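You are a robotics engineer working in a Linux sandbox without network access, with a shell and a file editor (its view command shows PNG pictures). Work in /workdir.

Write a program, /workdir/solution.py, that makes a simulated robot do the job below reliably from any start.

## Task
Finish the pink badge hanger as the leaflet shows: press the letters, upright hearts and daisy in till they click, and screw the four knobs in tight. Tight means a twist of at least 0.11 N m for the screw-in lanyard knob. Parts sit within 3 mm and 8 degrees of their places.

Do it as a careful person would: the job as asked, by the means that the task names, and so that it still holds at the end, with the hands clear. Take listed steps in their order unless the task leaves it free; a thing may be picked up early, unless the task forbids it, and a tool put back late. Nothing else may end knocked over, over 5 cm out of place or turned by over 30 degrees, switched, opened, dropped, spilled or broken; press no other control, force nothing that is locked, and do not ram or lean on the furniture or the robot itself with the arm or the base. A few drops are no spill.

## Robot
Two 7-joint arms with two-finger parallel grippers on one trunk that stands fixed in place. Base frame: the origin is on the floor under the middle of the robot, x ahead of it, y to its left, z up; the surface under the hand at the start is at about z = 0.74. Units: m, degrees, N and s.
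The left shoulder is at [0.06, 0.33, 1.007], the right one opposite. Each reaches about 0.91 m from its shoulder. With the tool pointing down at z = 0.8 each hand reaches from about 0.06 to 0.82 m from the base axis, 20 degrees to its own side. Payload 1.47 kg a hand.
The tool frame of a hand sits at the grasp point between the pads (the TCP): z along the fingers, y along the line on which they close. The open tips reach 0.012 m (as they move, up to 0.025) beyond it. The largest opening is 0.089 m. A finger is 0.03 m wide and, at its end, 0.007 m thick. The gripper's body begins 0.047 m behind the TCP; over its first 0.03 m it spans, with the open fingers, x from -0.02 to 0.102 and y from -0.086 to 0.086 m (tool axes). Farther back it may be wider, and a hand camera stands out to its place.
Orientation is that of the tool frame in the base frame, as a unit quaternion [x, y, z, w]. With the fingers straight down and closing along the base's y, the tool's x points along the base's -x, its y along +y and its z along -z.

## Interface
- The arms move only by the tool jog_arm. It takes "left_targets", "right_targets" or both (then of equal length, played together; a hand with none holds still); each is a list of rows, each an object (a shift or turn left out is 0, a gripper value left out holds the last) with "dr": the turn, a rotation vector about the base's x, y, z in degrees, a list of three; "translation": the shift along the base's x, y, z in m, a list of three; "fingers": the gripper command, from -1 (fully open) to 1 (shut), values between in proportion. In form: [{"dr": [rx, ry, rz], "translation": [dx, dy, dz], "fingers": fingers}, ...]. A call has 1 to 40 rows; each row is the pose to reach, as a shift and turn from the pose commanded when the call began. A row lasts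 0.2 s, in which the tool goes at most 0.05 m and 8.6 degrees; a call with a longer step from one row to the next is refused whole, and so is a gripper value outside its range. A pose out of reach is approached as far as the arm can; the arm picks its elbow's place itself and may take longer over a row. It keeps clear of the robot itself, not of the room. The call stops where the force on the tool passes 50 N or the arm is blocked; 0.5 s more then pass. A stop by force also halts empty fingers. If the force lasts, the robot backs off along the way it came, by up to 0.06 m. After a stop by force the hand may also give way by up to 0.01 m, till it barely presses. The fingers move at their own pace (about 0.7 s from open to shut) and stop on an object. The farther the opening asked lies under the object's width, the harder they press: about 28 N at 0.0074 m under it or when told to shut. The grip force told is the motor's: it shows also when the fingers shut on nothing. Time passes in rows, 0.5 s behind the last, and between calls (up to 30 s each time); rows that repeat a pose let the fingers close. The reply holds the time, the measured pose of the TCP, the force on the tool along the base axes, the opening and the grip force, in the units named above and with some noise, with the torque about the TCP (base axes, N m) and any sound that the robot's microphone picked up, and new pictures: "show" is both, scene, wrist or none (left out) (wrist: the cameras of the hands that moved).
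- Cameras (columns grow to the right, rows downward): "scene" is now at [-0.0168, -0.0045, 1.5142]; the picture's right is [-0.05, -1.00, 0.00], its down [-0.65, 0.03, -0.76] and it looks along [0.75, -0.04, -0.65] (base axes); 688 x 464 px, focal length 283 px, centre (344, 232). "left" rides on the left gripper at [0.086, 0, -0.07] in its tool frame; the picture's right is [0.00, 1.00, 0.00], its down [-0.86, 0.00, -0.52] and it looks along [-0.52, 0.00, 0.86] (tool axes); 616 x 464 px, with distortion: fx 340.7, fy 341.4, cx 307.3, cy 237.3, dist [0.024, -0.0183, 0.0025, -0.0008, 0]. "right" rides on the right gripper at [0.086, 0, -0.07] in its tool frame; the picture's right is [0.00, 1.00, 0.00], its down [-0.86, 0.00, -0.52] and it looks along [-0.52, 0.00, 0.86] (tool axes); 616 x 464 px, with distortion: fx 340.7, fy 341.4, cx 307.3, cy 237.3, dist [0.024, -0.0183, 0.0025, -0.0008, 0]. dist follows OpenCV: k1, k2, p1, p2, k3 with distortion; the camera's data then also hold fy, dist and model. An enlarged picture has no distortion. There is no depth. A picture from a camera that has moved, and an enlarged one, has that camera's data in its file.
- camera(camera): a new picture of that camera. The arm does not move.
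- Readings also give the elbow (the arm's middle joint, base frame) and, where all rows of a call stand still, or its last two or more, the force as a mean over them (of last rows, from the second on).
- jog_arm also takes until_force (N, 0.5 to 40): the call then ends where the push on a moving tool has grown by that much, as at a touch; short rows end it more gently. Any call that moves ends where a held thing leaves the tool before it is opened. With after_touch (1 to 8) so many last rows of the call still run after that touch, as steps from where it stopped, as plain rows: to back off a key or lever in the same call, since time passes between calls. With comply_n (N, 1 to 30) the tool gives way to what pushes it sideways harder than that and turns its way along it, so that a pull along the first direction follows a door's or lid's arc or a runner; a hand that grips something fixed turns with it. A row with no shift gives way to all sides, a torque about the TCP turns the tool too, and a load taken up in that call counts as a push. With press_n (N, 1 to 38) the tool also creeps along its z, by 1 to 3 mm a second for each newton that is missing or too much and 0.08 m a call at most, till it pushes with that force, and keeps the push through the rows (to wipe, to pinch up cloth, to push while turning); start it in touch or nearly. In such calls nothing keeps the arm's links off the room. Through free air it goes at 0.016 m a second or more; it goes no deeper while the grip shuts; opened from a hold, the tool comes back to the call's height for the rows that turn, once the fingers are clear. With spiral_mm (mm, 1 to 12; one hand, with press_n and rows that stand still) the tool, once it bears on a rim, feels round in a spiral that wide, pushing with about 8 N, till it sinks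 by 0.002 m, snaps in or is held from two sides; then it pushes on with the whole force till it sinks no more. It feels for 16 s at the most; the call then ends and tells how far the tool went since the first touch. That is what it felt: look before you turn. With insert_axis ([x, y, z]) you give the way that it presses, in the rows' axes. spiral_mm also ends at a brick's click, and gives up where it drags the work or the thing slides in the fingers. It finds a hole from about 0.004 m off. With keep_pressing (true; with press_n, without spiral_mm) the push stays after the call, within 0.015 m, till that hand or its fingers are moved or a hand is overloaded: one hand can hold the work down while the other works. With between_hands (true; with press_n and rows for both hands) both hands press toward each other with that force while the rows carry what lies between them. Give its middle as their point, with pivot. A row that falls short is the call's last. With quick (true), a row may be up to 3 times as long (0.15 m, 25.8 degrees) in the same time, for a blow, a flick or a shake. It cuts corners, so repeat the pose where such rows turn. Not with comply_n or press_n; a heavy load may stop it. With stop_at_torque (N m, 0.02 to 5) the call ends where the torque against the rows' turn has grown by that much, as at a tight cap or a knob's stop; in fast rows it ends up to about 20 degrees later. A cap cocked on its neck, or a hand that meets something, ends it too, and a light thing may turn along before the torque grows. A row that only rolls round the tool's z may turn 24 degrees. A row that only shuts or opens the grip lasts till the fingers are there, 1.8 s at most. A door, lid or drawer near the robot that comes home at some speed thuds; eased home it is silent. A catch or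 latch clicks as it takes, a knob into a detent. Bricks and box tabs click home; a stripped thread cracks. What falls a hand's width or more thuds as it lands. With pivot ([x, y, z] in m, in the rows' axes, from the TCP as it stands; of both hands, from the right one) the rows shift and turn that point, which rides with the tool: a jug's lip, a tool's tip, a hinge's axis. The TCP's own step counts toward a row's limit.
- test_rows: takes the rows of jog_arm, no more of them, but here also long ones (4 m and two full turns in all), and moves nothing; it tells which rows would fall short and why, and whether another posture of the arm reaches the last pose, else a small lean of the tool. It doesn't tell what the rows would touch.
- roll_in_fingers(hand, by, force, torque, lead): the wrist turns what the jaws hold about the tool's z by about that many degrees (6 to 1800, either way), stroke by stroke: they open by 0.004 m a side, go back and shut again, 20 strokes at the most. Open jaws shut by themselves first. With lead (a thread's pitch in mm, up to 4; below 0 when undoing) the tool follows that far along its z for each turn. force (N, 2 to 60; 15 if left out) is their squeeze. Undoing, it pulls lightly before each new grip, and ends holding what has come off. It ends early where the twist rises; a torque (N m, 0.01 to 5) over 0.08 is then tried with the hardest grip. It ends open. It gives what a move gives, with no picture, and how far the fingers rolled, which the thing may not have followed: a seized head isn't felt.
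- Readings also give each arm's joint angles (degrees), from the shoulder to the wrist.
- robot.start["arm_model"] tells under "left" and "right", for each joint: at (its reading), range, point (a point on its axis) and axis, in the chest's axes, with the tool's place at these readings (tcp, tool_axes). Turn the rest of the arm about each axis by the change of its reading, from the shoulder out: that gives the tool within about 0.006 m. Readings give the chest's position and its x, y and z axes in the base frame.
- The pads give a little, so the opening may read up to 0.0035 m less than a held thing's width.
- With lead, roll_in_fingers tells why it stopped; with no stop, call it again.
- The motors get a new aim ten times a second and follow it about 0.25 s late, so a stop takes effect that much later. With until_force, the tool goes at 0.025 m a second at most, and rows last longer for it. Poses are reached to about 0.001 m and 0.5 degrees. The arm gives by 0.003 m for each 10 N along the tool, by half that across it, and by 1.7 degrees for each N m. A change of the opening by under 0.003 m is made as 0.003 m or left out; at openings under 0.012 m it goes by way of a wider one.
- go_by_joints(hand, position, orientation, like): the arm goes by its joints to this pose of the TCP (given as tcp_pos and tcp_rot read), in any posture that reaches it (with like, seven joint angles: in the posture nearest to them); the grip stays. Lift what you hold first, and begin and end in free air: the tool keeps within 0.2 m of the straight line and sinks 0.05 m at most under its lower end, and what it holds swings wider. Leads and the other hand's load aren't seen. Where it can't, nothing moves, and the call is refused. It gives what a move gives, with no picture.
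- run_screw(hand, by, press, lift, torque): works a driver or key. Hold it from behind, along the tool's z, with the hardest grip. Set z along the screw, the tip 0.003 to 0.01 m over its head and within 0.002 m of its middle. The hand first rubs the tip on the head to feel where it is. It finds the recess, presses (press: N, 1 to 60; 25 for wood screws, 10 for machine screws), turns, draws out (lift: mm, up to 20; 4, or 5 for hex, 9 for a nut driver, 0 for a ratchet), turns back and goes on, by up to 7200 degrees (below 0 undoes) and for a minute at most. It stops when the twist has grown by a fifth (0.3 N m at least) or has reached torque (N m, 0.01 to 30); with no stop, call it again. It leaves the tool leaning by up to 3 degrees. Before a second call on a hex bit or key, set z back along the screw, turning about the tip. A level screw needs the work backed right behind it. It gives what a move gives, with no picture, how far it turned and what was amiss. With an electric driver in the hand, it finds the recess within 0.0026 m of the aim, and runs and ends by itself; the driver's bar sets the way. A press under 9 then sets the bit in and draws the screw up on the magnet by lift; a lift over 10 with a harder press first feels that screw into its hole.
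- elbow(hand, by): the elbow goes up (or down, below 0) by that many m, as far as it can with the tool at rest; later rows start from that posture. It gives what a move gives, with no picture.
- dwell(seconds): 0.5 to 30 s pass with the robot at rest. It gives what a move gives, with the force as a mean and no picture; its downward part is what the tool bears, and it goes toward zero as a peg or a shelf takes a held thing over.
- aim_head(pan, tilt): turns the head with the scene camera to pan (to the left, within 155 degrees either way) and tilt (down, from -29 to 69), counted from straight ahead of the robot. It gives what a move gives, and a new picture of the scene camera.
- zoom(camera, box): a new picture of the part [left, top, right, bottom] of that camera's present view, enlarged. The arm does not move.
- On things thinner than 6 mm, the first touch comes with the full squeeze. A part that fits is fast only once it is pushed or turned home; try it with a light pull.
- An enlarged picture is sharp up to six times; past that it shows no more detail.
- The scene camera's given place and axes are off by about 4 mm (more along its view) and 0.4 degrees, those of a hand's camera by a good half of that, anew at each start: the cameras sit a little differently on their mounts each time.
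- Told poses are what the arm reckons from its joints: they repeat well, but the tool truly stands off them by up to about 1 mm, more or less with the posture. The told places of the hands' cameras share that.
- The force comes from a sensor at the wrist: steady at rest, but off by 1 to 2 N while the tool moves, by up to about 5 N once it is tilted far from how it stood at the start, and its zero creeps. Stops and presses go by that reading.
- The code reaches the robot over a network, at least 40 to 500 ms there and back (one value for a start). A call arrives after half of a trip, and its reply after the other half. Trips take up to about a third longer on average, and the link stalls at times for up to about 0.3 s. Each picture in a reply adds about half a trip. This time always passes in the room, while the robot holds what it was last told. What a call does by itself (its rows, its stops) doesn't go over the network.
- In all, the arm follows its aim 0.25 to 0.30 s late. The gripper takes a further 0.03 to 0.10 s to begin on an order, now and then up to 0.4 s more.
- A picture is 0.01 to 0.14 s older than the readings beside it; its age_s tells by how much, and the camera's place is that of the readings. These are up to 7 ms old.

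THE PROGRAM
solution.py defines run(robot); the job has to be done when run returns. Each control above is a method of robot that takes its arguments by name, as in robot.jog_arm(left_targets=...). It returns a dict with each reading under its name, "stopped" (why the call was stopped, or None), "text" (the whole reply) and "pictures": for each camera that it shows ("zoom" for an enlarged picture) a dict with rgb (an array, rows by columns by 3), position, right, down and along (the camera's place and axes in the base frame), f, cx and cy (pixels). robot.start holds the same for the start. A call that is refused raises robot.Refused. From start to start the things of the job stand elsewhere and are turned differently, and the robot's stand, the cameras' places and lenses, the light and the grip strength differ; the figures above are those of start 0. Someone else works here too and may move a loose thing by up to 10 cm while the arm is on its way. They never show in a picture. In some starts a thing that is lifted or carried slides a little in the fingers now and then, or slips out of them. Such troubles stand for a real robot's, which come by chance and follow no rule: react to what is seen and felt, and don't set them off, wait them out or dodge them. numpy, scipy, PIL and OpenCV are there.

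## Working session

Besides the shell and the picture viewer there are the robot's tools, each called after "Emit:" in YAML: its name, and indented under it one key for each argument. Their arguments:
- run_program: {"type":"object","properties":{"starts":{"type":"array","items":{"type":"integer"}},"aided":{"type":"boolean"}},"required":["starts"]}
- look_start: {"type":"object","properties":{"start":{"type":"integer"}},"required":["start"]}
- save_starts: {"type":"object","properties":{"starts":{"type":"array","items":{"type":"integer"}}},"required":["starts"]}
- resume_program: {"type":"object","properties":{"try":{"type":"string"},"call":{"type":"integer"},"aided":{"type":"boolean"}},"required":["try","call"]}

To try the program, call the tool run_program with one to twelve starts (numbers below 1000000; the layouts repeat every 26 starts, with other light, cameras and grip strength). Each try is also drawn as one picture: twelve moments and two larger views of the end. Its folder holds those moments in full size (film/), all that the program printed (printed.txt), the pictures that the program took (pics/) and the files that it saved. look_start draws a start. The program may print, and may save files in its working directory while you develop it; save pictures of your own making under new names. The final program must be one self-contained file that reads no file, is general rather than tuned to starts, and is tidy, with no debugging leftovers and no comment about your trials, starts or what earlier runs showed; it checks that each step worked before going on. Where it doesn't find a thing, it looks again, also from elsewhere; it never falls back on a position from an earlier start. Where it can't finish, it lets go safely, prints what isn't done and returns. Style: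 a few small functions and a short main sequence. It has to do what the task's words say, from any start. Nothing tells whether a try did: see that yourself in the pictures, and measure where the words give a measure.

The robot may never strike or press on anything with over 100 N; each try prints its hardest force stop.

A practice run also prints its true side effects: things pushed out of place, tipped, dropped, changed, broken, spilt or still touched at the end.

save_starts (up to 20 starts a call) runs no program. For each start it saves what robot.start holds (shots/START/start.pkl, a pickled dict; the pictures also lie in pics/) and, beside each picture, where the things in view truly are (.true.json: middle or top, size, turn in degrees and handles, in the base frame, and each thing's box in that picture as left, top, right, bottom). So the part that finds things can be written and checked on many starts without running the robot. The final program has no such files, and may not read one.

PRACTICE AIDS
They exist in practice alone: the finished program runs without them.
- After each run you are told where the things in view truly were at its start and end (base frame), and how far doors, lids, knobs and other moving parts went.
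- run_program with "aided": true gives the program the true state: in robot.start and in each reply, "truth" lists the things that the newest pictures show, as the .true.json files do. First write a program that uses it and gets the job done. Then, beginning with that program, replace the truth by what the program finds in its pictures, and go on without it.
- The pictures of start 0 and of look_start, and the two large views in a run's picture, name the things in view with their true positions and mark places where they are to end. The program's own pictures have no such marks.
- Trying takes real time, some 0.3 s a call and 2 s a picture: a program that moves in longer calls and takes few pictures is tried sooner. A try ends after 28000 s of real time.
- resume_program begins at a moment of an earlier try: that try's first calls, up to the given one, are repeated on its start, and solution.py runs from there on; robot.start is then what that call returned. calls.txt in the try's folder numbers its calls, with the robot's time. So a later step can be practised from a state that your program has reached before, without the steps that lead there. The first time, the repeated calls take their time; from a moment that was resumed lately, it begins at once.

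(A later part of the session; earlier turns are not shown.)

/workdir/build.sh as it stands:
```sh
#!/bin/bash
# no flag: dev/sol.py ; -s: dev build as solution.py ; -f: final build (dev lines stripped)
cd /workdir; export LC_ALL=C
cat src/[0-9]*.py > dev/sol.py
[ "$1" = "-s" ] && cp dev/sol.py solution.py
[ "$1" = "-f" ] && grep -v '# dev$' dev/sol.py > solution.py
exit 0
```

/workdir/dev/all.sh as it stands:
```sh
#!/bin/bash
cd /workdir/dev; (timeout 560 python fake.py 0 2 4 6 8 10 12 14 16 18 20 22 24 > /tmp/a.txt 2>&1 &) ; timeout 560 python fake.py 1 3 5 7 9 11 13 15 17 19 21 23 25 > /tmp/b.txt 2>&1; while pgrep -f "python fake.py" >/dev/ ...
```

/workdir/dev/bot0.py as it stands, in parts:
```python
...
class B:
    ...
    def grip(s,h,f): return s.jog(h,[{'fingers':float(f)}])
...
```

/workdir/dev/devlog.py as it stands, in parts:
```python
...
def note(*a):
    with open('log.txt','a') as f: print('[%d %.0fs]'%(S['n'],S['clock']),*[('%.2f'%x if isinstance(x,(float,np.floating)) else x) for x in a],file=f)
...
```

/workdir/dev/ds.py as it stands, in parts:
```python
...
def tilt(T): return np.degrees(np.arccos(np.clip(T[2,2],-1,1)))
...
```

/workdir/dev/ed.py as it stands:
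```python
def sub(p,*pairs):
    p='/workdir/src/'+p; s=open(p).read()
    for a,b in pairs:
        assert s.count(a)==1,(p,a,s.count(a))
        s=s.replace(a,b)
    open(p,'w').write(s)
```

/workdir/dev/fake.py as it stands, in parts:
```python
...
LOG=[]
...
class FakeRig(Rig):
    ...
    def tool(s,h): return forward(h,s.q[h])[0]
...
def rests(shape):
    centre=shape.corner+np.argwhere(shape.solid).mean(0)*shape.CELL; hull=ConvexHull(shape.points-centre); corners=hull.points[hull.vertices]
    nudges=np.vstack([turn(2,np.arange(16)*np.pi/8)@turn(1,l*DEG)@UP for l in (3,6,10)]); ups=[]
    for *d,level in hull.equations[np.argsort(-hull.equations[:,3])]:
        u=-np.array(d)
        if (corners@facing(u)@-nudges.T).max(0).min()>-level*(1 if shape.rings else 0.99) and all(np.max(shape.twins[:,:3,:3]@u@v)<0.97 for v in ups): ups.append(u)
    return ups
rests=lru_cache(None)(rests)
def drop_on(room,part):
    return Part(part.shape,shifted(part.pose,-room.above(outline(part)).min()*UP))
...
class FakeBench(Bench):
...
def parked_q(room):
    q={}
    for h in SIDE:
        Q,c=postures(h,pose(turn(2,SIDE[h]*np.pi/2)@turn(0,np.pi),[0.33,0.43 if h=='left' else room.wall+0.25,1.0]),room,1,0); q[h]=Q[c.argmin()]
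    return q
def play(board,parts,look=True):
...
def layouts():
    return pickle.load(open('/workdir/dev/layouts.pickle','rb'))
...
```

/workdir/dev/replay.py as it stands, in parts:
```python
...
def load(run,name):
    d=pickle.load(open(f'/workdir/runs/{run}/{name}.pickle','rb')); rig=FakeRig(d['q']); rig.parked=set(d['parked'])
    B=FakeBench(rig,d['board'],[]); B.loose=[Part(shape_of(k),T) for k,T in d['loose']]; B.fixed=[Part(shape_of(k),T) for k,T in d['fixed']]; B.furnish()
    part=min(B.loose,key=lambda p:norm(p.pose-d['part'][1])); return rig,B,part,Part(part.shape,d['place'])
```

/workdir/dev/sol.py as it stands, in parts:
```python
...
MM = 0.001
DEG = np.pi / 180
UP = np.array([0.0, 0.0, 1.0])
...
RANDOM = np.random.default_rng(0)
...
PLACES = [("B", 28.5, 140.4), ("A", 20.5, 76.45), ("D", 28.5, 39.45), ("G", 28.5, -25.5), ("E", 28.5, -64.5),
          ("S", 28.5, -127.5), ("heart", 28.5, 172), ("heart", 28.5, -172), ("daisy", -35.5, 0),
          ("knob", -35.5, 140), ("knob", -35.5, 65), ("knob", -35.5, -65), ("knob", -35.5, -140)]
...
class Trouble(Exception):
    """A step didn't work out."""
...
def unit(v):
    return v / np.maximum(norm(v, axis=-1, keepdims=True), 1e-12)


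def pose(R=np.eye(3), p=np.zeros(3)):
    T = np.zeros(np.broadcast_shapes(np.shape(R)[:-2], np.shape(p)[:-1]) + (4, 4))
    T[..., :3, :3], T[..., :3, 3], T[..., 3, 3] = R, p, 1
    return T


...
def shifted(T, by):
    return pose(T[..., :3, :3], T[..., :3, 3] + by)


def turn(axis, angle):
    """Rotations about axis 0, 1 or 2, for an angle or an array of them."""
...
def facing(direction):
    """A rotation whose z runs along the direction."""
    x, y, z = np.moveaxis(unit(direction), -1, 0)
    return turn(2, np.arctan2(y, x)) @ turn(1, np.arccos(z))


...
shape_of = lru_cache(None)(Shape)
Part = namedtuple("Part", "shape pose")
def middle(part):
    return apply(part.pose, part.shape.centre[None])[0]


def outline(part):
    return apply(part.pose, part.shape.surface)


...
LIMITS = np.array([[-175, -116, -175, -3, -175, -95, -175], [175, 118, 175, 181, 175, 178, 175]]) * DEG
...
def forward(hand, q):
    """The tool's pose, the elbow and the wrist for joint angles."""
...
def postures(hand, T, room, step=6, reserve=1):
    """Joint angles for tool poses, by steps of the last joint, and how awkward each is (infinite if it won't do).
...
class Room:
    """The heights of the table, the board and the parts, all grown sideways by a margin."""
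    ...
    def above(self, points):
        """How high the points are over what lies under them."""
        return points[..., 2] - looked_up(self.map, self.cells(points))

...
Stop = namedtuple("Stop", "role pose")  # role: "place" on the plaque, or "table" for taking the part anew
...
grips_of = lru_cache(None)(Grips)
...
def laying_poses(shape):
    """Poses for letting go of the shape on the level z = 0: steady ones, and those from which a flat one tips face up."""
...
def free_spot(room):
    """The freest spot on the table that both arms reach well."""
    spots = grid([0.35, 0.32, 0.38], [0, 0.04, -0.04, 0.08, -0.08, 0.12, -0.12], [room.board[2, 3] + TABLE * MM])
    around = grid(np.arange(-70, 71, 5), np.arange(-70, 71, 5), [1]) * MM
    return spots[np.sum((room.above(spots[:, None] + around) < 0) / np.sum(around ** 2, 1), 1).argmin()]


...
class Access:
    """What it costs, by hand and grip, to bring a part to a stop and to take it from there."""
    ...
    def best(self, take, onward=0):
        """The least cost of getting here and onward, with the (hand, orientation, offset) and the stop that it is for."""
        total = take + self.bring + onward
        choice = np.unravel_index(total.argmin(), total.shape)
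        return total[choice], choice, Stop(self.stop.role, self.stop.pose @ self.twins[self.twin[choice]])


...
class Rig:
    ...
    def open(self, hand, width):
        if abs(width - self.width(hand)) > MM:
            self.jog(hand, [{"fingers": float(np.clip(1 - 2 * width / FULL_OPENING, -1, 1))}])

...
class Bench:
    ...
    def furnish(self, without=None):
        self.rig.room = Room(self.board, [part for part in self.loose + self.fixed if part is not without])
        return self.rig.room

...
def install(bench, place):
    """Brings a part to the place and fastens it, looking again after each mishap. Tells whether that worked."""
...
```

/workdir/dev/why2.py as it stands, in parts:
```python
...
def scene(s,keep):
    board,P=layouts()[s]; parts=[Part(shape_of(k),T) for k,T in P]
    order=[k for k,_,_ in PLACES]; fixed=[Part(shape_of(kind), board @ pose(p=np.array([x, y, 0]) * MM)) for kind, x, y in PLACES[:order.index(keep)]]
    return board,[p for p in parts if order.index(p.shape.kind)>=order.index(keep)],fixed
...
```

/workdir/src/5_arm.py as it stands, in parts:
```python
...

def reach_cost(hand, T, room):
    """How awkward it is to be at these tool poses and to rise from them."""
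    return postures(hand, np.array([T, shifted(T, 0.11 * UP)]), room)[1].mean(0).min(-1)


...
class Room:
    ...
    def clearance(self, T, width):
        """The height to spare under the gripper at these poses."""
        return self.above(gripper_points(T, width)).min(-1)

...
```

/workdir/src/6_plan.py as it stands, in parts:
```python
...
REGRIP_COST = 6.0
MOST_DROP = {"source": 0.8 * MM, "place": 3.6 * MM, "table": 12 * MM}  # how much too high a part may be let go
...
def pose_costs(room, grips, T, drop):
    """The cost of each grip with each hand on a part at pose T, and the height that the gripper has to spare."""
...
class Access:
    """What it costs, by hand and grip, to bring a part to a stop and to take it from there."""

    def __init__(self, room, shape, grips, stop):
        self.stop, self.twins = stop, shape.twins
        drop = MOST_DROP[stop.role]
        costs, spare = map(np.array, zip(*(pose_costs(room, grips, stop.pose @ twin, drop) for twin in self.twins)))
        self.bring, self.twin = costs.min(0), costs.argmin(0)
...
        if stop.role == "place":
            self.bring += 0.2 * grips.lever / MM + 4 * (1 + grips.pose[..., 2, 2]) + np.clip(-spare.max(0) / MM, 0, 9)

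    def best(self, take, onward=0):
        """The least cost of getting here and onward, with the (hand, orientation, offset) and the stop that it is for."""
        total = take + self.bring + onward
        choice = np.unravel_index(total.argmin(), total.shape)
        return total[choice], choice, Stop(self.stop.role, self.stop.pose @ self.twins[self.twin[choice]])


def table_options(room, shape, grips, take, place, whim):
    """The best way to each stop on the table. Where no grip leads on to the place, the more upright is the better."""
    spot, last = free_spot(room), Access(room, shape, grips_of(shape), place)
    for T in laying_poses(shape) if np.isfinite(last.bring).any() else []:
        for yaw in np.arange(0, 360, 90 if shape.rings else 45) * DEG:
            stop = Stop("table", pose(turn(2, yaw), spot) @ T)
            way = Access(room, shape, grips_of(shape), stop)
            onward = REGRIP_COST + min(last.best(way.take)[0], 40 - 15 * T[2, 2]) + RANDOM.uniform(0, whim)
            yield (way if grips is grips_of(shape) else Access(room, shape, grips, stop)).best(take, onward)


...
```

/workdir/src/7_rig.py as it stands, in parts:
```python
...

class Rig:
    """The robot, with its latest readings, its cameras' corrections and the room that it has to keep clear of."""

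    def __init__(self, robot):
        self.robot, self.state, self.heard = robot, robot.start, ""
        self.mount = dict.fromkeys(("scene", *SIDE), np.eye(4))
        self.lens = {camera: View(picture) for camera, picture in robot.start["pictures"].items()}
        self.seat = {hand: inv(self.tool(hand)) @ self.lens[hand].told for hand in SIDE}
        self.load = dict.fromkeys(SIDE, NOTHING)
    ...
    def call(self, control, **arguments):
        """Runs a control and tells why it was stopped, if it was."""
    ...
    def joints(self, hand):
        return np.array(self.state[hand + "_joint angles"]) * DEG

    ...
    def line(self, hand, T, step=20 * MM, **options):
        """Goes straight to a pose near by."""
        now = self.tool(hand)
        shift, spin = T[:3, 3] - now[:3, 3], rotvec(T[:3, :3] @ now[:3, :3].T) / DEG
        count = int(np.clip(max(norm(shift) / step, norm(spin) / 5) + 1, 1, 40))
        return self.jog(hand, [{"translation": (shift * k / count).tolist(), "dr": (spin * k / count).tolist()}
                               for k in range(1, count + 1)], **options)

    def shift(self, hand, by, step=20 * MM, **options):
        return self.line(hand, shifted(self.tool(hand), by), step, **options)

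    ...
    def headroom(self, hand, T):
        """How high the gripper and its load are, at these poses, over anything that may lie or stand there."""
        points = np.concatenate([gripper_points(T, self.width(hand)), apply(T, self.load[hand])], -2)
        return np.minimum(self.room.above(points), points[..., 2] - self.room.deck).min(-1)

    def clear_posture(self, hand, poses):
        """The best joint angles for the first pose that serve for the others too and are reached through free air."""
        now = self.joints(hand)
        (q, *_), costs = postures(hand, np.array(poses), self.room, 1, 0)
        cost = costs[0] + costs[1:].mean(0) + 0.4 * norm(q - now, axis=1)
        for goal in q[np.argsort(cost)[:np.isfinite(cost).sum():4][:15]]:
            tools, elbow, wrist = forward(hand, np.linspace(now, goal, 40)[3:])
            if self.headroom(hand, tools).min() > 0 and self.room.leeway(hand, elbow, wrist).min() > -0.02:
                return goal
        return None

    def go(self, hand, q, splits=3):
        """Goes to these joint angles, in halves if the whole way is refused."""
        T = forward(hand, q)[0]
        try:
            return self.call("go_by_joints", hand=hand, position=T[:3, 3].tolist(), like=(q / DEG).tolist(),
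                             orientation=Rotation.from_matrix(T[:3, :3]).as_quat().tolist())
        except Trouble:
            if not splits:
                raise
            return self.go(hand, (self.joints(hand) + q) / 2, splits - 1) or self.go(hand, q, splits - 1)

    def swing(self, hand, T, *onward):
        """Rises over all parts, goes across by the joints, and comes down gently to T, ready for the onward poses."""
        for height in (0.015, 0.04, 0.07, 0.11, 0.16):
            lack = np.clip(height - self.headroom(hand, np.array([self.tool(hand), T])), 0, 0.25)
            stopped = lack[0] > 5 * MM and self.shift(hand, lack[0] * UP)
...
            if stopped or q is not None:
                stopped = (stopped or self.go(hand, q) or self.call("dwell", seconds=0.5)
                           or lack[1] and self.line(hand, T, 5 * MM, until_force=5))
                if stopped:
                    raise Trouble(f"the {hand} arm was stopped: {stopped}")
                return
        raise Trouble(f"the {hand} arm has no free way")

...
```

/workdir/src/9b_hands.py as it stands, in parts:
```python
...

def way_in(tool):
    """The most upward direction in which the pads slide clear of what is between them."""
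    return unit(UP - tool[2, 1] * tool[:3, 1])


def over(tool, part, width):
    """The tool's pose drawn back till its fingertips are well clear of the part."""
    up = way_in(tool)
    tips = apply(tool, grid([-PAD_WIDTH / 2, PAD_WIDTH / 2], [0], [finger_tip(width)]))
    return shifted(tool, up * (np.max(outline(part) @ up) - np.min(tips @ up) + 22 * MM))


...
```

```bash
cd /workdir/dev && cat > t.py <<'E'
from why2 import *
import cv2
for s in (1,2,3,22):
  board,parts,fixed=scene(s,'heart'); room=Room(board,fixed); sh=shape_of('heart'); g=grips_of(sh)
  print('layout',s,'c',board[1,3].round(3),[ (T[2,:3].round(2).tolist()) for T in laying_poses(sh)])
  spot=free_spot(room)
  for y in (172,-172):
    place=board@pose(p=np.array([28.5,y,0])*MM); last=Access(room,sh,g,Stop('place',place))
    for T in laying_poses(sh):
        out=[]
        for yaw in np.arange(0,360,30)*DEG:
            way=Access(room,sh,g,Stop('table',pose(turn(2,yaw),spot)@T)); out.append(last.best(way.take)[0])
        print(y,T[2,:3].round(2),np.round(out,0))
im=np.full((500,1400,3),255,np.uint8)
for k,x,y in PLACES:
    if k!='knob':
        for r in shape_of(k).rings: cv2.polylines(im,[np.int32(np.c_[700-3*(r[:,1]*1000+y),250-3*(r[:,0]*1000+x)])],True,(0,0,0))
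cv2.imwrite('../v/m.png',im)
E
python t.py
```

```text
layout 1 c -0.025 [[-1.0, -0.0, 0.0], [0.68, -0.74, 0.0], [0.68, 0.74, 0.0], [-0.62, -0.0, 0.79]]
172 [-1. -0.  0.] [inf inf inf inf inf inf inf inf inf inf inf inf]
172 [ 0.68 -0.74  0.  ] [inf inf inf inf inf inf inf inf inf inf inf inf]
172 [0.68 0.74 0.  ] [inf inf inf inf inf inf inf 17. 17. 18. inf inf]
172 [-0.62 -0.    0.79] [7. 7. 7. 7. 7. 7. 7. 7. 7. 8. 8. 8.]
-172 [-1. -0.  0.] [inf inf inf inf inf inf inf inf inf inf inf inf]
-172 [ 0.68 -0.74  0.  ] [inf inf inf inf 16. 16. inf inf inf inf inf inf]
-172 [0.68 0.74 0.  ] [inf inf inf inf inf inf inf inf inf inf inf inf]
-172 [-0.62 -0.    0.79] [7. 7. 7. 8. 7. 7. 7. 7. 7. 7. 7. 7.]
layout 2 c -0.125 [[-1.0, -0.0, 0.0], [0.68, -0.74, 0.0], [0.68, 0.74, 0.0], [-0.62, -0.0, 0.79]]
172 [-1. -0.  0.] [inf inf inf inf inf inf inf inf inf inf inf inf]
172 [ 0.68 -0.74  0.  ] [inf inf inf inf inf inf inf inf inf inf inf inf]
172 [0.68 0.74 0.  ] [inf inf inf inf inf inf inf 16. 16. 17. inf inf]
172 [-0.62 -0.    0.79] [7. 7. 7. 7. 7. 7. 7. 7. 7. 8. 7. 8.]
-172 [-1. -0.  0.] [inf inf inf inf inf inf inf inf inf inf inf inf]
-172 [ 0.68 -0.74  0.  ] [inf inf inf 17. 16. inf inf 17. inf inf inf inf]
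-172 [0.68 0.74 0.  ] [inf inf inf inf inf inf inf inf inf inf inf inf]
-172 [-0.62 -0.    0.79] [7. 7. 7. 8. 7. 7. 7. 7. 7. 7. 7. 7.]
layout 3 c -0.075 [[-1.0, -0.0, 0.0], [0.68, -0.74, 0.0], [0.68, 0.74, 0.0], [-0.62, -0.0, 0.79]]
172 [-1. -0.  0.] [inf inf inf inf inf inf inf inf inf inf inf inf]
172 [ 0.68 -0.74  0.  ] [inf inf inf inf inf inf inf inf inf inf inf inf]
172 [0.68 0.74 0.  ] [inf inf inf inf inf inf inf inf 17. 18. inf inf]
172 [-0.62 -0.    0.79] [7. 7. 7. 7. 7. 7. 7. 7. 7. 8. 8. 8.]
-172 [-1. -0.  0.] [inf inf inf inf inf inf inf inf inf inf inf inf]
-172 [ 0.68 -0.74  0.  ] [inf inf inf 19. 16. inf inf inf inf inf inf inf]
-172 [0.68 0.74 0.  ] [inf inf inf inf inf inf inf inf inf inf inf inf]
-172 [-0.62 -0.    0.79] [7. 7. 7. 8. 7. 7. 7. 7. 7. 7. 7. 7.]
layout 22 c -0.126 [[-1.0, -0.0, 0.0], [0.68, -0.74, 0.0], [0.68, 0.74, 0.0], [-0.62, -0.0, 0.79]]
172 [-1. -0.  0.] [inf inf inf inf inf inf inf inf inf inf inf inf]
172 [ 0.68 -0.74  0.  ] [inf inf inf inf inf inf inf inf inf inf inf inf]
172 [0.68 0.74 0.  ] [inf inf inf inf inf inf inf 17. 17. 18. inf inf]
172 [-0.62 -0.    0.79] [7. 7. 7. 7. 7. 7. 7. 7. 7. 8. 7. 8.]
-172 [-1. -0.  0.] [inf inf inf inf inf inf inf inf inf inf inf inf]
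-172 [ 0.68 -0.74  0.  ] [inf inf inf 17. 16. inf inf 17. inf inf inf inf]
-172 [0.68 0.74 0.  ] [inf inf inf inf inf inf inf inf inf inf inf inf]
-172 [-0.62 -0.    0.79] [7. 7. 7. 8. 7. 7. 7. 7. 7. 7. 7. 7.]
```

View /workdir/v/m.png

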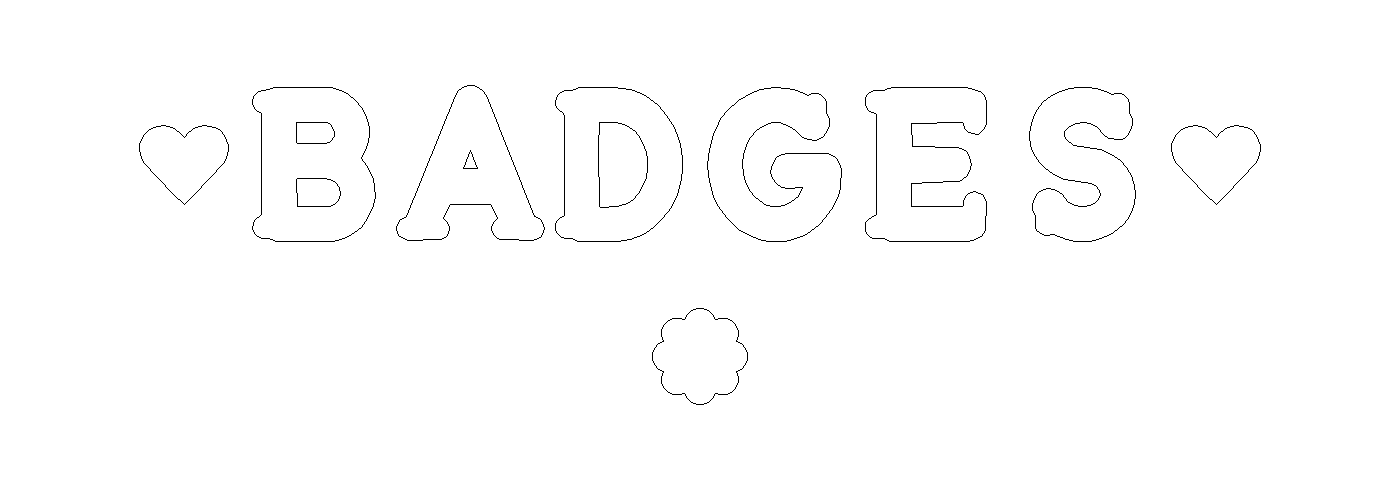

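```bash
cd /workdir/dev && python - <<'E'
from ed import sub
sub('6_plan.py',
 ('''    """What it costs, by hand and grip, to bring a part to a stop and to take it from there."""

    def __init__(self, room, shape, grips, stop):
        self.stop, self.twins = stop, shape.twins
        drop = MOST_DROP[stop.role]
        costs, spare = map(np.array, zip(*(pose_costs(room, grips, stop.pose @ twin, drop) for twin in self.twins)))
        self.bring, self.twin = costs.min(0), costs.argmin(0)
        self.take = np.where(spare[:, None] > -MOST_DROP["source"], costs, np.inf).min(0) + grips.cost
        if stop.role == "place":
            self.bring += 0.2 * grips.lever / MM + 4 * (1 + grips.pose[..., 2, 2]) + np.clip(-spare.max(0) / MM, 0, 9)
''','''    """What it costs, by hand and grip, to bring a part to a stop and to take it from there.

    A heart has one round peg, so it may go into its hole at any turn and be set upright with a second grip.
    """

    def __init__(self, room, shape, grips, stop):
        any_turn = stop.role == "place" and shape.kind == "heart"
        self.stop, self.twins = stop, pose(turn(2, np.arange(12) * np.pi / 6)) if any_turn else shape.twins
        drop = MOST_DROP[stop.role]
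        costs, spare = map(np.array, zip(*(pose_costs(room, grips, stop.pose @ twin, drop) for twin in self.twins)))
        if stop.role == "place":
            costs += 0.2 * grips.lever / MM + 4 * (1 + grips.pose[..., 2, 2]) + np.clip(-spare[:, None] / MM, 0, 9)
            costs[1:] += 2 * REGRIP_COST * any_turn
        self.bring, self.twin = costs.min(0), costs.argmin(0)
        self.take = np.where(spare[:, None] > -MOST_DROP["source"], costs, np.inf).min(0) + grips.cost
'''),
 ('np.arange(0, 360, 90 if shape.rings else 45) * DEG','np.arange(0, 360, {"heart": 30, "knob": 45}.get(shape.kind, 90)) * DEG'),
 ('40 - 15 * T[2, 2]','45 - 15 * T[2, 2]'))
E
cd .. && ./build.sh && cd dev && python t.py && time python fake.py 1 && grep -i -E "heart" /tmp/fake1.log | cut -c1-200
```

```text
layout 1 c -0.025 [[-1.0, -0.0, 0.0], [0.68, -0.74, 0.0], [0.68, 0.74, 0.0], [-0.62, -0.0, 0.79]]
172 [-1. -0.  0.] [29. 29. 29. 29. 29. 29. 29. 29. 28. 29. 29. 29.]
172 [ 0.68 -0.74  0.  ] [32. 31. 31. 31. 31. 29. 31. 31. 28. 29. 30. 30.]
172 [0.68 0.74 0.  ] [30. 30. 30. 30. 30. 30. 30. 17. 17. 18. 30. 30.]
172 [-0.62 -0.    0.79] [7. 7. 7. 7. 7. 7. 7. 7. 7. 8. 8. 8.]
-172 [-1. -0.  0.] [29. 29. 29. 29. 28. 29. 29. 29. 28. 29. 29. 29.]
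-172 [ 0.68 -0.74  0.  ] [32. 32. 32. 32. 16. 16. 31. 31. 31. 31. 31. 31.]
-172 [0.68 0.74 0.  ] [30. 29. 29. 30. 27. 30. 30. 28. 30. 30. 30. 30.]
-172 [-0.62 -0.    0.79] [7. 7. 7. 8. 7. 7. 7. 7. 7. 7. 7. 7.]
layout 2 c -0.125 [[-1.0, -0.0, 0.0], [0.68, -0.74, 0.0], [0.68, 0.74, 0.0], [-0.62, -0.0, 0.79]]
172 [-1. -0.  0.] [29. 29. 29. 29. 28. 29. 29. 28. 28. 29. 29. 29.]
172 [ 0.68 -0.74  0.  ] [32. 31. 31. 30. 28. 31. 31. 28. 28. 29. 30. 30.]
172 [0.68 0.74 0.  ] [30. 30. 30. 29. 28. 30. 30. 16. 16. 17. 30. 30.]
172 [-0.62 -0.    0.79] [7. 7. 7. 7. 7. 7. 7. 7. 7. 8. 7. 8.]
-172 [-1. -0.  0.] [29. 29. 29. 29. 28. 29. 29. 28. 29. 29. 29. 29.]
-172 [ 0.68 -0.74  0.  ] [30. 30. 30. 17. 16. 30. 30. 17. 30. 30. 30. 30.]
-172 [0.68 0.74 0.  ] [30. 29. 29. 28. 27. 30. 30. 28. 30. 30. 30. 30.]
-172 [-0.62 -0.    0.79] [7. 7. 7. 8. 7. 7. 7. 7. 7. 7. 7. 7.]
layout 3 c -0.075 [[-1.0, -0.0, 0.0], [0.68, -0.74, 0.0], [0.68, 0.74, 0.0], [-0.62, -0.0, 0.79]]
172 [-1. -0.  0.] [29. 29. 29. 29. 29. 29. 29. 29. 28. 29. 29. 29.]
172 [ 0.68 -0.74  0.  ] [32. 31. 31. 31. 29. 31. 31. 31. 28. 29. 30. 30.]
172 [0.68 0.74 0.  ] [30. 30. 30. 29. 28. 30. 30. 30. 17. 18. 30. 30.]
172 [-0.62 -0.    0.79] [7. 7. 7. 7. 7. 7. 7. 7. 7. 8. 8. 8.]
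-172 [-1. -0.  0.] [29. 29. 29. 29. 28. 29. 29. 29. 29. 29. 29. 29.]
-172 [ 0.68 -0.74  0.  ] [31. 32. 32. 19. 16. 31. 31. 31. 31. 31. 31. 31.]
-172 [0.68 0.74 0.  ] [30. 29. 29. 28. 27. 30. 30. 30. 30. 30. 30. 30.]
-172 [-0.62 -0.    0.79] [7. 7. 7. 8. 7. 7. 7. 7. 7. 7. 7. 7.]
layout 22 c -0.126 [[-1.0, -0.0, 0.0], [0.68, -0.74, 0.0], [0.68, 0.74, 0.0], [-0.62, -0.0, 0.79]]
172 [-1. -0.  0.] [29. 29. 29. 29. 28. 29. 29. 28. 28. 29. 29. 29.]
172 [ 0.68 -0.74  0.  ] [32. 31. 31. 30. 28. 31. 31. 28. 28. 29. 30. 30.]
172 [0.68 0.74 0.  ] [30. 30. 30. 29. 28. 30. 30. 17. 17. 18. 30. 30.]
172 [-0.62 -0.    0.79] [7. 7. 7. 7. 7. 7. 7. 7. 7. 8. 7. 8.]
-172 [-1. -0.  0.] [29. 29. 29. 29. 28. 29. 29. 28. 29. 29. 29. 29.]
-172 [ 0.68 -0.74  0.  ] [30. 30. 30. 17. 16. 30. 30. 17. 30. 30. 30. 30.]
-172 [0.68 0.74 0.  ] [30. 29. 29. 28. 27. 30. 30. 28. 30. 30. 30. 30.]
-172 [-0.62 -0.    0.79] [7. 7. 7. 8. 7. 7. 7. 7. 7. 7. 7. 7.]
1 parts 13 failed [] moves 16 calls 499 short 0 65s {}
MOVE heart left to table pick z [ 0.791 -0.355 -0.498] put z [ 0.452  0.218 -0.865] w 26.02
PICK heart [0.801 0.373 0.746] 179
MOVE heart left to place pick z [-0.739 -0.452 -0.5  ] put z [-0.354 -0.354 -0.866] w 26.02
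PICK heart [ 0.351 -0.041  0.749] 89
MOVE heart right to table pick z [ 0.154  0.018 -0.988] put z [ 0.172 -0.05  -0.984] w 26.02
PICK heart [ 0.742 -0.128  0.758] 91
MOVE heart right to place pick z [-0.739  0.452 -0.5  ] put z [-0.354  0.354 -0.866] w 26.02
PICK heart [ 0.351 -0.039  0.749] 89
real	1m5.451s
user	1m3.759s
sys	0m1.220s
```

```bash
cd /workdir/dev && cat > stress.py <<'E'
from fake import *
sol.MOST_TRIES=8
def case(seed):
    r=np.random.default_rng(seed); board=pose(p=[0.557,r.uniform(-0.225,-0.025),0.768]); k=r.choice(13); kind=PLACES[k][0]; sh=shape_of(kind)
    places=[Part(shape_of(kd), board @ pose(p=np.array([x, y, 0]) * MM)) for kd, x, y in PLACES]; room=Room(board,places[:k])
    while True:
        ups=rests(sh); u=ups[r.integers(len(ups))]; R=turn(2,r.uniform(0,6.3))@facing(u).T
        p=np.array([r.uniform(0.24,0.82),board[1,3]+r.uniform(-0.53,0.53),0.9]); part=drop_on(room,Part(sh,pose(R,p)))
        pts=outline(part); ground=pts[:,2]-room.above(pts)
        if np.ptp(ground)<1e-4 and ground[0]<0.77: return board,places,k,part
if __name__=='__main__':
  for seed in range(int(sys.argv[1]),int(sys.argv[2])):
    board,places,k,part=case(seed); LOG.clear(); t=time.time()
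    rig=FakeRig(parked_q(Room(board,[]))); bench=FakeBench(rig,board,[part]); bench.fixed=places[:k]; bench.furnish()
    with contextlib.redirect_stdout(io.StringIO()): ok=install(bench,places[k])
    n=sum(l.startswith('MOVE') for l in LOG); d=sum(l.startswith('DRAG') for l in LOG); tr=dict(collections.Counter(l[8:70] for l in LOG if l.startswith('TROUBLE')))
    print(seed,'OK' if ok else 'FAIL',part.shape.kind,'x %.3f y-c %.3f z %.3f c %.3f'%(*(middle(part)-[0,board[1,3],0]),board[1,3]),'tilt',int(tilt(part.pose)),'moves',n,'drags',d,'short',rig.short,'%.0fs'%(time.time()-t),tr or '',flush=True)
    open('/tmp/stress%d.log'%seed,'w').write('\n'.join(LOG))
E
(timeout 570 python stress.py 0 150 > /tmp/s1.txt 2>&1 &); timeout 570 python stress.py 150 300 > /tmp/s2.txt 2>&1; sleep 3; cat /tmp/s1.txt /tmp/s2.txt | wc -l; cat /tmp/s1.txt /tmp/s2.txt | grep -v -E "OK.*moves [12] drags 0 short 0 [0-9]+s $"
```

```text
207
67 OK heart x 0.413 y-c 0.104 z 0.747 c -0.142 tilt 180 moves 3 drags 0 short 1 32s {'the right arm was stopped: fell short': 1}
97 OK A x 0.813 y-c -0.331 z 0.754 c -0.090 tilt 90 moves 2 drags 1 short 0 10s 
175 OK B x 0.259 y-c -0.415 z 0.760 c -0.112 tilt 90 moves 7 drags 0 short 0 40s {'the right arm has no free way': 5}
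192 FAIL B x 0.288 y-c 0.492 z 0.760 c -0.093 tilt 90 moves 8 drags 0 short 8 53s {'the fingers met something at the B': 8}
```

```bash
cd /workdir/dev && for s in 67 175 192; do echo == $s; cut -c1-200 /tmp/stress$s.log | grep -v -E "shut|see " | head -14; done; cat why3.py
```

```text
== 67
  best stop table 35.36 [0.345 0.005 0.749] 0.00
MOVE heart right to table pick z [ 0.551  0.669 -0.5  ] put z [ 0.452 -0.218 -0.865] w 26.02
PICK heart [ 0.413 -0.038  0.746] 180
SHORT 0.00 [ -27.029    5.15    61.05   154.463  159.705   36.738 -175.   ]
TROUBLE the right arm was stopped: fell short
  best stop table 36.23 [0.345 0.005 0.749] 0.00
MOVE heart right to table pick z [ 0.551  0.669 -0.5  ] put z [ 0.452 -0.218 -0.865] w 26.02
PICK heart [ 0.413 -0.038  0.746] 180
  best stop place 17.33 [ 0.586 -0.314  0.768] 1.00
MOVE heart right to place pick z [-0.739  0.452 -0.5  ] put z [-0.354  0.354 -0.866] w 26.02
PICK heart [0.351 0.001 0.749] 90
  seat? [-0. -0. -0.] lean 0.00 twist -0.00
== 175
  best stop place 14.14 [0.586 0.028 0.768] 1.00
MOVE B right to place pick z [ 0.446  0.226 -0.866] put z [ 0.     0.866 -0.5  ] w 51.60
PICK B [ 0.259 -0.527  0.76 ] 90
TROUBLE the right arm has no free way
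  best stop place 15.87 [0.586 0.028 0.768] 1.00
MOVE B right to place pick z [ 0.446  0.226 -0.866] put z [ 0.     0.866 -0.5  ] w 51.60
PICK B [ 0.259 -0.527  0.76 ] 90
TROUBLE the right arm has no free way
  best stop place 15.18 [0.586 0.028 0.768] 1.00
MOVE B right to place pick z [ 0.446  0.226 -0.866] put z [ 0.     0.866 -0.5  ] w 51.60
PICK B [ 0.259 -0.527  0.76 ] 90
TROUBLE the right arm has no free way
  best stop place 14.43 [0.586 0.028 0.768] 1.00
MOVE B right to place pick z [ 0.446  0.226 -0.866] put z [ 0.     0.866 -0.5  ] w 51.60
== 192
  best stop place 13.86 [0.586 0.047 0.768] 1.00
MOVE B left to place pick z [ 0.336  0.11  -0.935] put z [-0.    -0.94  -0.342] w 51.60
PICK B [0.288 0.399 0.759] 90
SHORT 0.01 [ 49.123 -28.53  -35.828 181.     96.279 -27.278  94.929]
  touched [ 4.307 -1.147  8.016]
TROUBLE the fingers met something at the B
  best stop place 14.78 [0.586 0.047 0.768] 1.00
MOVE B left to place pick z [ 0.336  0.11  -0.935] put z [-0.    -0.94  -0.342] w 51.60
PICK B [0.288 0.399 0.759] 90
SHORT 0.01 [ 49.123 -28.53  -35.828 181.     96.279 -27.278  94.929]
  touched [ 4.307 -1.147  8.016]
TROUBLE the fingers met something at the B
  best stop place 14.04 [0.586 0.047 0.768] 1.00
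MOVE B left to place pick z [ 0.336  0.11  -0.935] put z [-0.    -0.94  -0.342] w 51.60
from fake import *
import fake
def swing(self,hand,T):
    try: return Rig.swing(self,hand,T)
    except Trouble as e:
        if 'free way' in str(e):
            now=self.joints(hand); print('NOWAY',hand,'from',self.tool(hand)[:3,3].round(3),(now/DEG).round(),'to',T[:3,3].round(3),T[:3,2].round(2),T[:3,0].round(2),'load',len(self.load[hand]))
            for height in (0.015,0.07):
                lack=np.clip(height-self.headroom(hand,T),0,0.25); above=shifted(T,lack*UP)
                (q,_),(high,low)=postures(hand,np.array([above,T]),self.room,1,0)
                print('  h',height,'lack %.3f'%lack,'n high',np.isfinite(high).sum(),'n low',np.isfinite(low).sum(),'headroom there %.3f'%self.headroom(hand,above))
                cost=high+np.minimum(low,10)+0.4*norm(q-now,axis=1)
                for goal in q[np.argsort(cost)[:np.isfinite(cost).sum():4][:15]][::5]:
                    tools,elbow,wrist=forward(hand,np.linspace(now,goal,40)[3:]); hr=self.headroom(hand,tools); lw=self.room.leeway(hand,elbow,wrist)
                    print('     ',(goal/DEG).round(),'headroom %.3f at %d'%(hr.min(),hr.argmin()),tools[hr.argmin(),:3,3].round(2),'leeway %.3f'%lw.min())
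            raise SystemExit
        raise
FakeRig.swing=swing
sol.MOST_TRIES=6
for s in map(int,sys.argv[1:]):
    board,parts=layouts()[s]
    import contextlib; fake.contextlib=type('c',(),{'redirect_stdout':lambda *a:contextlib.nullcontext()})
    try: play(board,[Part(shape_of(k),T) for k,T in parts])
    except SystemExit: pass
```

```bash
cd /workdir/dev && python - <<'E'
from ed import sub
s=open('/workdir/src/7_rig.py').read()
a=s.index('    def clear_posture'); b=s.index('    def go(self')
s=s[:a]+'''    def is_free(self, hand, route):
        """Whether the arm passes through free air from where it is through these joint angles."""
        q = np.vstack([np.linspace(a, b, 40) for a, b in zip([self.joints(hand), *route], route)])
        tools, elbow, wrist = forward(hand, q)
        leeway = self.room.leeway(hand, elbow, wrist)
        return leeway.min() > min(-0.02, leeway[0] - 0.005) and self.headroom(hand, tools[3:]).min() > 0

    def route_to(self, hand, poses, bends):
        """A free route to the first pose, in a posture that serves for the others too. Tries so many bent ones."""
        now = self.joints(hand)
        (q, *_), costs = postures(hand, np.array(poses), self.room, 1, 0)
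        cost = costs[0] + costs[1:].mean(0) + 0.4 * norm(q - now, axis=1)
        goals = q[np.argsort(cost)[:np.isfinite(cost).sum():4][:15]]
        routes = [[goal] for goal in goals]
        routes += [[np.clip((now + goal) / 2 + RANDOM.normal(0, spread, 7), *0.9 * LIMITS), goal]
                   for spread in np.linspace(0.15, 0.7, bends) for goal in goals[::4]]
        return next((route for route in routes if self.is_free(hand, route)), None)

'''+s[b:]
open('/workdir/src/7_rig.py','w').write(s)
sub('7_rig.py',
('''            stopped = lack[0] > 5 * MM and self.shift(hand, lack[0] * UP)
            q = self.clear_posture(hand, [shifted(T, lack[1] * UP), T, *onward])
            if stopped or q is not None:
                stopped = (stopped or self.go(hand, q) or self.call("dwell", seconds=0.5)
                           or lack[1] and self.line(hand, T, 5 * MM, until_force=5))
                if stopped:
                    raise Trouble(f"the {hand} arm was stopped: {stopped}")
                return
''','''            insist(lack[0] > 5 * MM and self.shift(hand, lack[0] * UP))
            route = self.route_to(hand, [shifted(T, lack[1] * UP), T, *onward], 40 * (height > 0.05))
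            if route:
                note("  bent route", height) if route[1:] else None  # dev
                for q in route:
                    insist(self.go(hand, q))
                self.call("dwell", seconds=0.5)
                return insist(lack[1] and self.line(hand, T, 5 * MM, until_force=5))
'''),
('''class Rig:''','''def insist(stopped):
    if stopped:
        raise Trouble(f"the arm didn't get there: {stopped}")


class Rig:'''))
E
cd .. && ./build.sh && cd dev && python stress.py 175 176 && ./all.sh; grep -c "bent" /tmp/fake*.log | grep -v ":0"
```

```text
175 OK B x 0.259 y-c -0.415 z 0.760 c -0.112 tilt 90 moves 1 drags 0 short 0 1s 
0 parts 13 failed [] moves 14 calls 439 short 0 22s {}
1 parts 13 failed [] moves 16 calls 499 short 0 66s {}
2 parts 13 failed [] moves 17 calls 519 short 0 53s {}
3 parts 13 failed [] moves 17 calls 517 short 0 47s {}
4 parts 13 failed [] moves 17 calls 510 short 0 61s {}
5 parts 13 failed [] moves 17 calls 525 short 0 54s {}
6 parts 13 failed [] moves 16 calls 475 short 0 24s {'the left arm has no free way': 2}
7 parts 13 failed [] moves 13 calls 419 short 0 14s {}
8 parts 13 failed [] moves 13 calls 417 short 0 13s {}
9 parts 12 failed [] moves 14 calls 438 short 0 36s {}
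10 parts 13 failed [] moves 18 calls 534 short 0 62s {}
11 parts 13 failed [] moves 16 calls 492 short 0 64s {}
12 parts 13 failed [] moves 14 calls 423 short 0 19s {}
13 parts 13 failed [] moves 15 calls 453 short 0 52s {}
14 parts 13 failed [] moves 20 calls 542 short 0 60s {'the right arm has no free way': 4}
15 parts 12 failed [] moves 15 calls 457 short 0 47s {}
16 parts 13 failed [] moves 14 calls 441 short 0 18s {}
17 parts 13 failed [] moves 15 calls 452 short 0 43s {}
18 parts 13 failed [] moves 15 calls 476 short 0 42s {}
19 parts 13 failed [] moves 15 calls 468 short 0 32s {}
20 parts 13 failed [] moves 17 calls 508 short 0 44s {}
21 parts 13 failed [] moves 15 calls 477 short 0 56s {}
22 parts 13 failed [] moves 15 calls 472 short 0 31s {}
23 parts 13 failed [] moves 14 calls 447 short 0 24s {}
24 parts 12 failed [] moves 16 calls 465 short 0 51s {}
/tmp/fake14.log:1
/tmp/fake21.log:1
/tmp/fake4.log:1
```

```bash
cd /workdir/dev && cat > why3.py <<'E'
from fake import *
import fake
def swing(self,hand,T,*onward):
    try: return Rig.swing(self,hand,T,*onward)
    except Trouble as e:
        if 'free way' in str(e):
            now=self.joints(hand); print([l for l in LOG if l.startswith('MOVE')][-1]); print('NOWAY',hand,'from',self.tool(hand)[:3,3].round(3),(now/DEG).round(),'to',T[:3,3].round(3),T[:3,2].round(2),T[:3,0].round(2),'load',len(self.load[hand]))
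            for height in (0.015,0.04,0.07):
                lack=np.clip(height-self.headroom(hand,T),0,0.25); above=shifted(T,lack*UP)
                (q,*_),costs=postures(hand,np.array([above,T,*onward]),self.room,1,0)
                print('  h',height,'lack %.3f'%lack,'n',np.isfinite(costs).sum(1),'all',np.isfinite(costs.sum(0)).sum(),'headroom there %.3f'%self.headroom(hand,above))
                cost=costs.sum(0)+0.4*norm(q-now,axis=1)
                for goal in q[np.argsort(cost)[:np.isfinite(cost).sum():4][:15]][::5]:
                    tools,elbow,wrist=forward(hand,np.linspace(now,goal,40)[3:]); hr=self.headroom(hand,tools); lw=self.room.leeway(hand,elbow,wrist)
                    print('     ',(goal/DEG).round(),'headroom %.3f at %d'%(hr.min(),hr.argmin()),tools[hr.argmin(),:3,3].round(2),'leeway %.3f'%lw.min())
            raise SystemExit
        raise
FakeRig.swing=swing
sol.MOST_TRIES=6
for s in map(int,sys.argv[1:]):
    board,parts=layouts()[s]
    import contextlib; fake.contextlib=type('c',(),{'redirect_stdout':lambda *a:contextlib.nullcontext()})
    try: play(board,[Part(shape_of(k),T) for k,T in parts])
    except SystemExit: pass
E
(python fake.py 25 &) ; python why3.py 6 14
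```

```text
25 parts 13 failed ['A'] moves 21 calls 538 short 0 42s {'the right arm has no free way': 6}
MOVE G left to place pick z [ 0.021 -0.496 -0.868] put z [ 0.242 -0.242 -0.94 ] w 48.58
NOWAY left from [0.33  0.43  1.014] [-24. -38.   3. 142.   2.  76.  68.] to [0.782 0.164 0.814] [ 0.02 -0.5  -0.87] [ 0.71 -0.6   0.36] load 0
  h 0.015 lack 0.065 n [ 0 43 43] all 0 headroom there 0.015
  h 0.04 lack 0.090 n [ 0 43 43] all 0 headroom there 0.040
  h 0.07 lack 0.120 n [ 0 43 43] all 0 headroom there 0.070
MOVE heart right to place pick z [-0.437  0.349 -0.829] put z [ 0.123  0.123 -0.985] w 26.02
NOWAY right from [ 0.33  -0.435  1.011] [-27. -38.   4. 143.   3.  75.  66.] to [ 0.52  -0.521  0.806] [-0.44  0.35 -0.83] [-0.88 -0.37  0.31] load 0
  h 0.015 lack 0.250 n [ 4 18 32] all 2 headroom there -1.486
      [ -5.  62. -92.  35.  70. 148. 115.] headroom -1.687 at 14 [ 0.4  -0.57  1.09] leeway -1.570
  h 0.04 lack 0.250 n [ 4 18 32] all 2 headroom there -1.486
      [ -5.  62. -92.  35.  70. 148. 115.] headroom -1.687 at 14 [ 0.4  -0.57  1.09] leeway -1.570
  h 0.07 lack 0.250 n [ 4 18 32] all 2 headroom there -1.486
      [ -5.  62. -92.  35.  70. 148. 115.] headroom -1.687 at 14 [ 0.4  -0.57  1.09] leeway -1.570
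```

```bash
cd /workdir/dev && python - <<'E'
from ed import sub
sub('9b_hands.py',('''def way_in(tool):
    """The most upward direction in which the pads slide clear of what is between them."""
    return unit(UP - tool[2, 1] * tool[:3, 1])


''',''))
sub('5_arm.py',('''def reach_cost(hand, T, room):
    """How awkward it is to be at these tool poses and to rise from them."""
    return postures(hand, np.array([T, shifted(T, 0.11 * UP)]), room)[1].mean(0).min(-1)
''','''def way_in(tool):
    """The most upward direction in which the pads slide clear of what is between them."""
    return unit(UP - tool[..., 2, 1, None] * tool[..., :3, 1])


def reach_cost(hand, T, room):
    """How awkward it is to be at these tool poses and to rise from them."""
    risen = shifted(T, 0.045 * way_in(T) + 0.075 * UP)
    free = room.clearance(shifted(risen, np.array([0.01, -0.02, 0])), 0.05) > 0
    return np.where(free, postures(hand, np.array([T, risen]), room)[1].mean(0).min(-1), np.inf)
'''))
E
cd .. && ./build.sh && cd dev && (python why3.py 6 25 &) ; python why3.py 14; sleep 20
```

```text
(no output)
```

```bash
cd /workdir && ./build.sh -s
ps aux | grep -c "python "
```

```text
1
```

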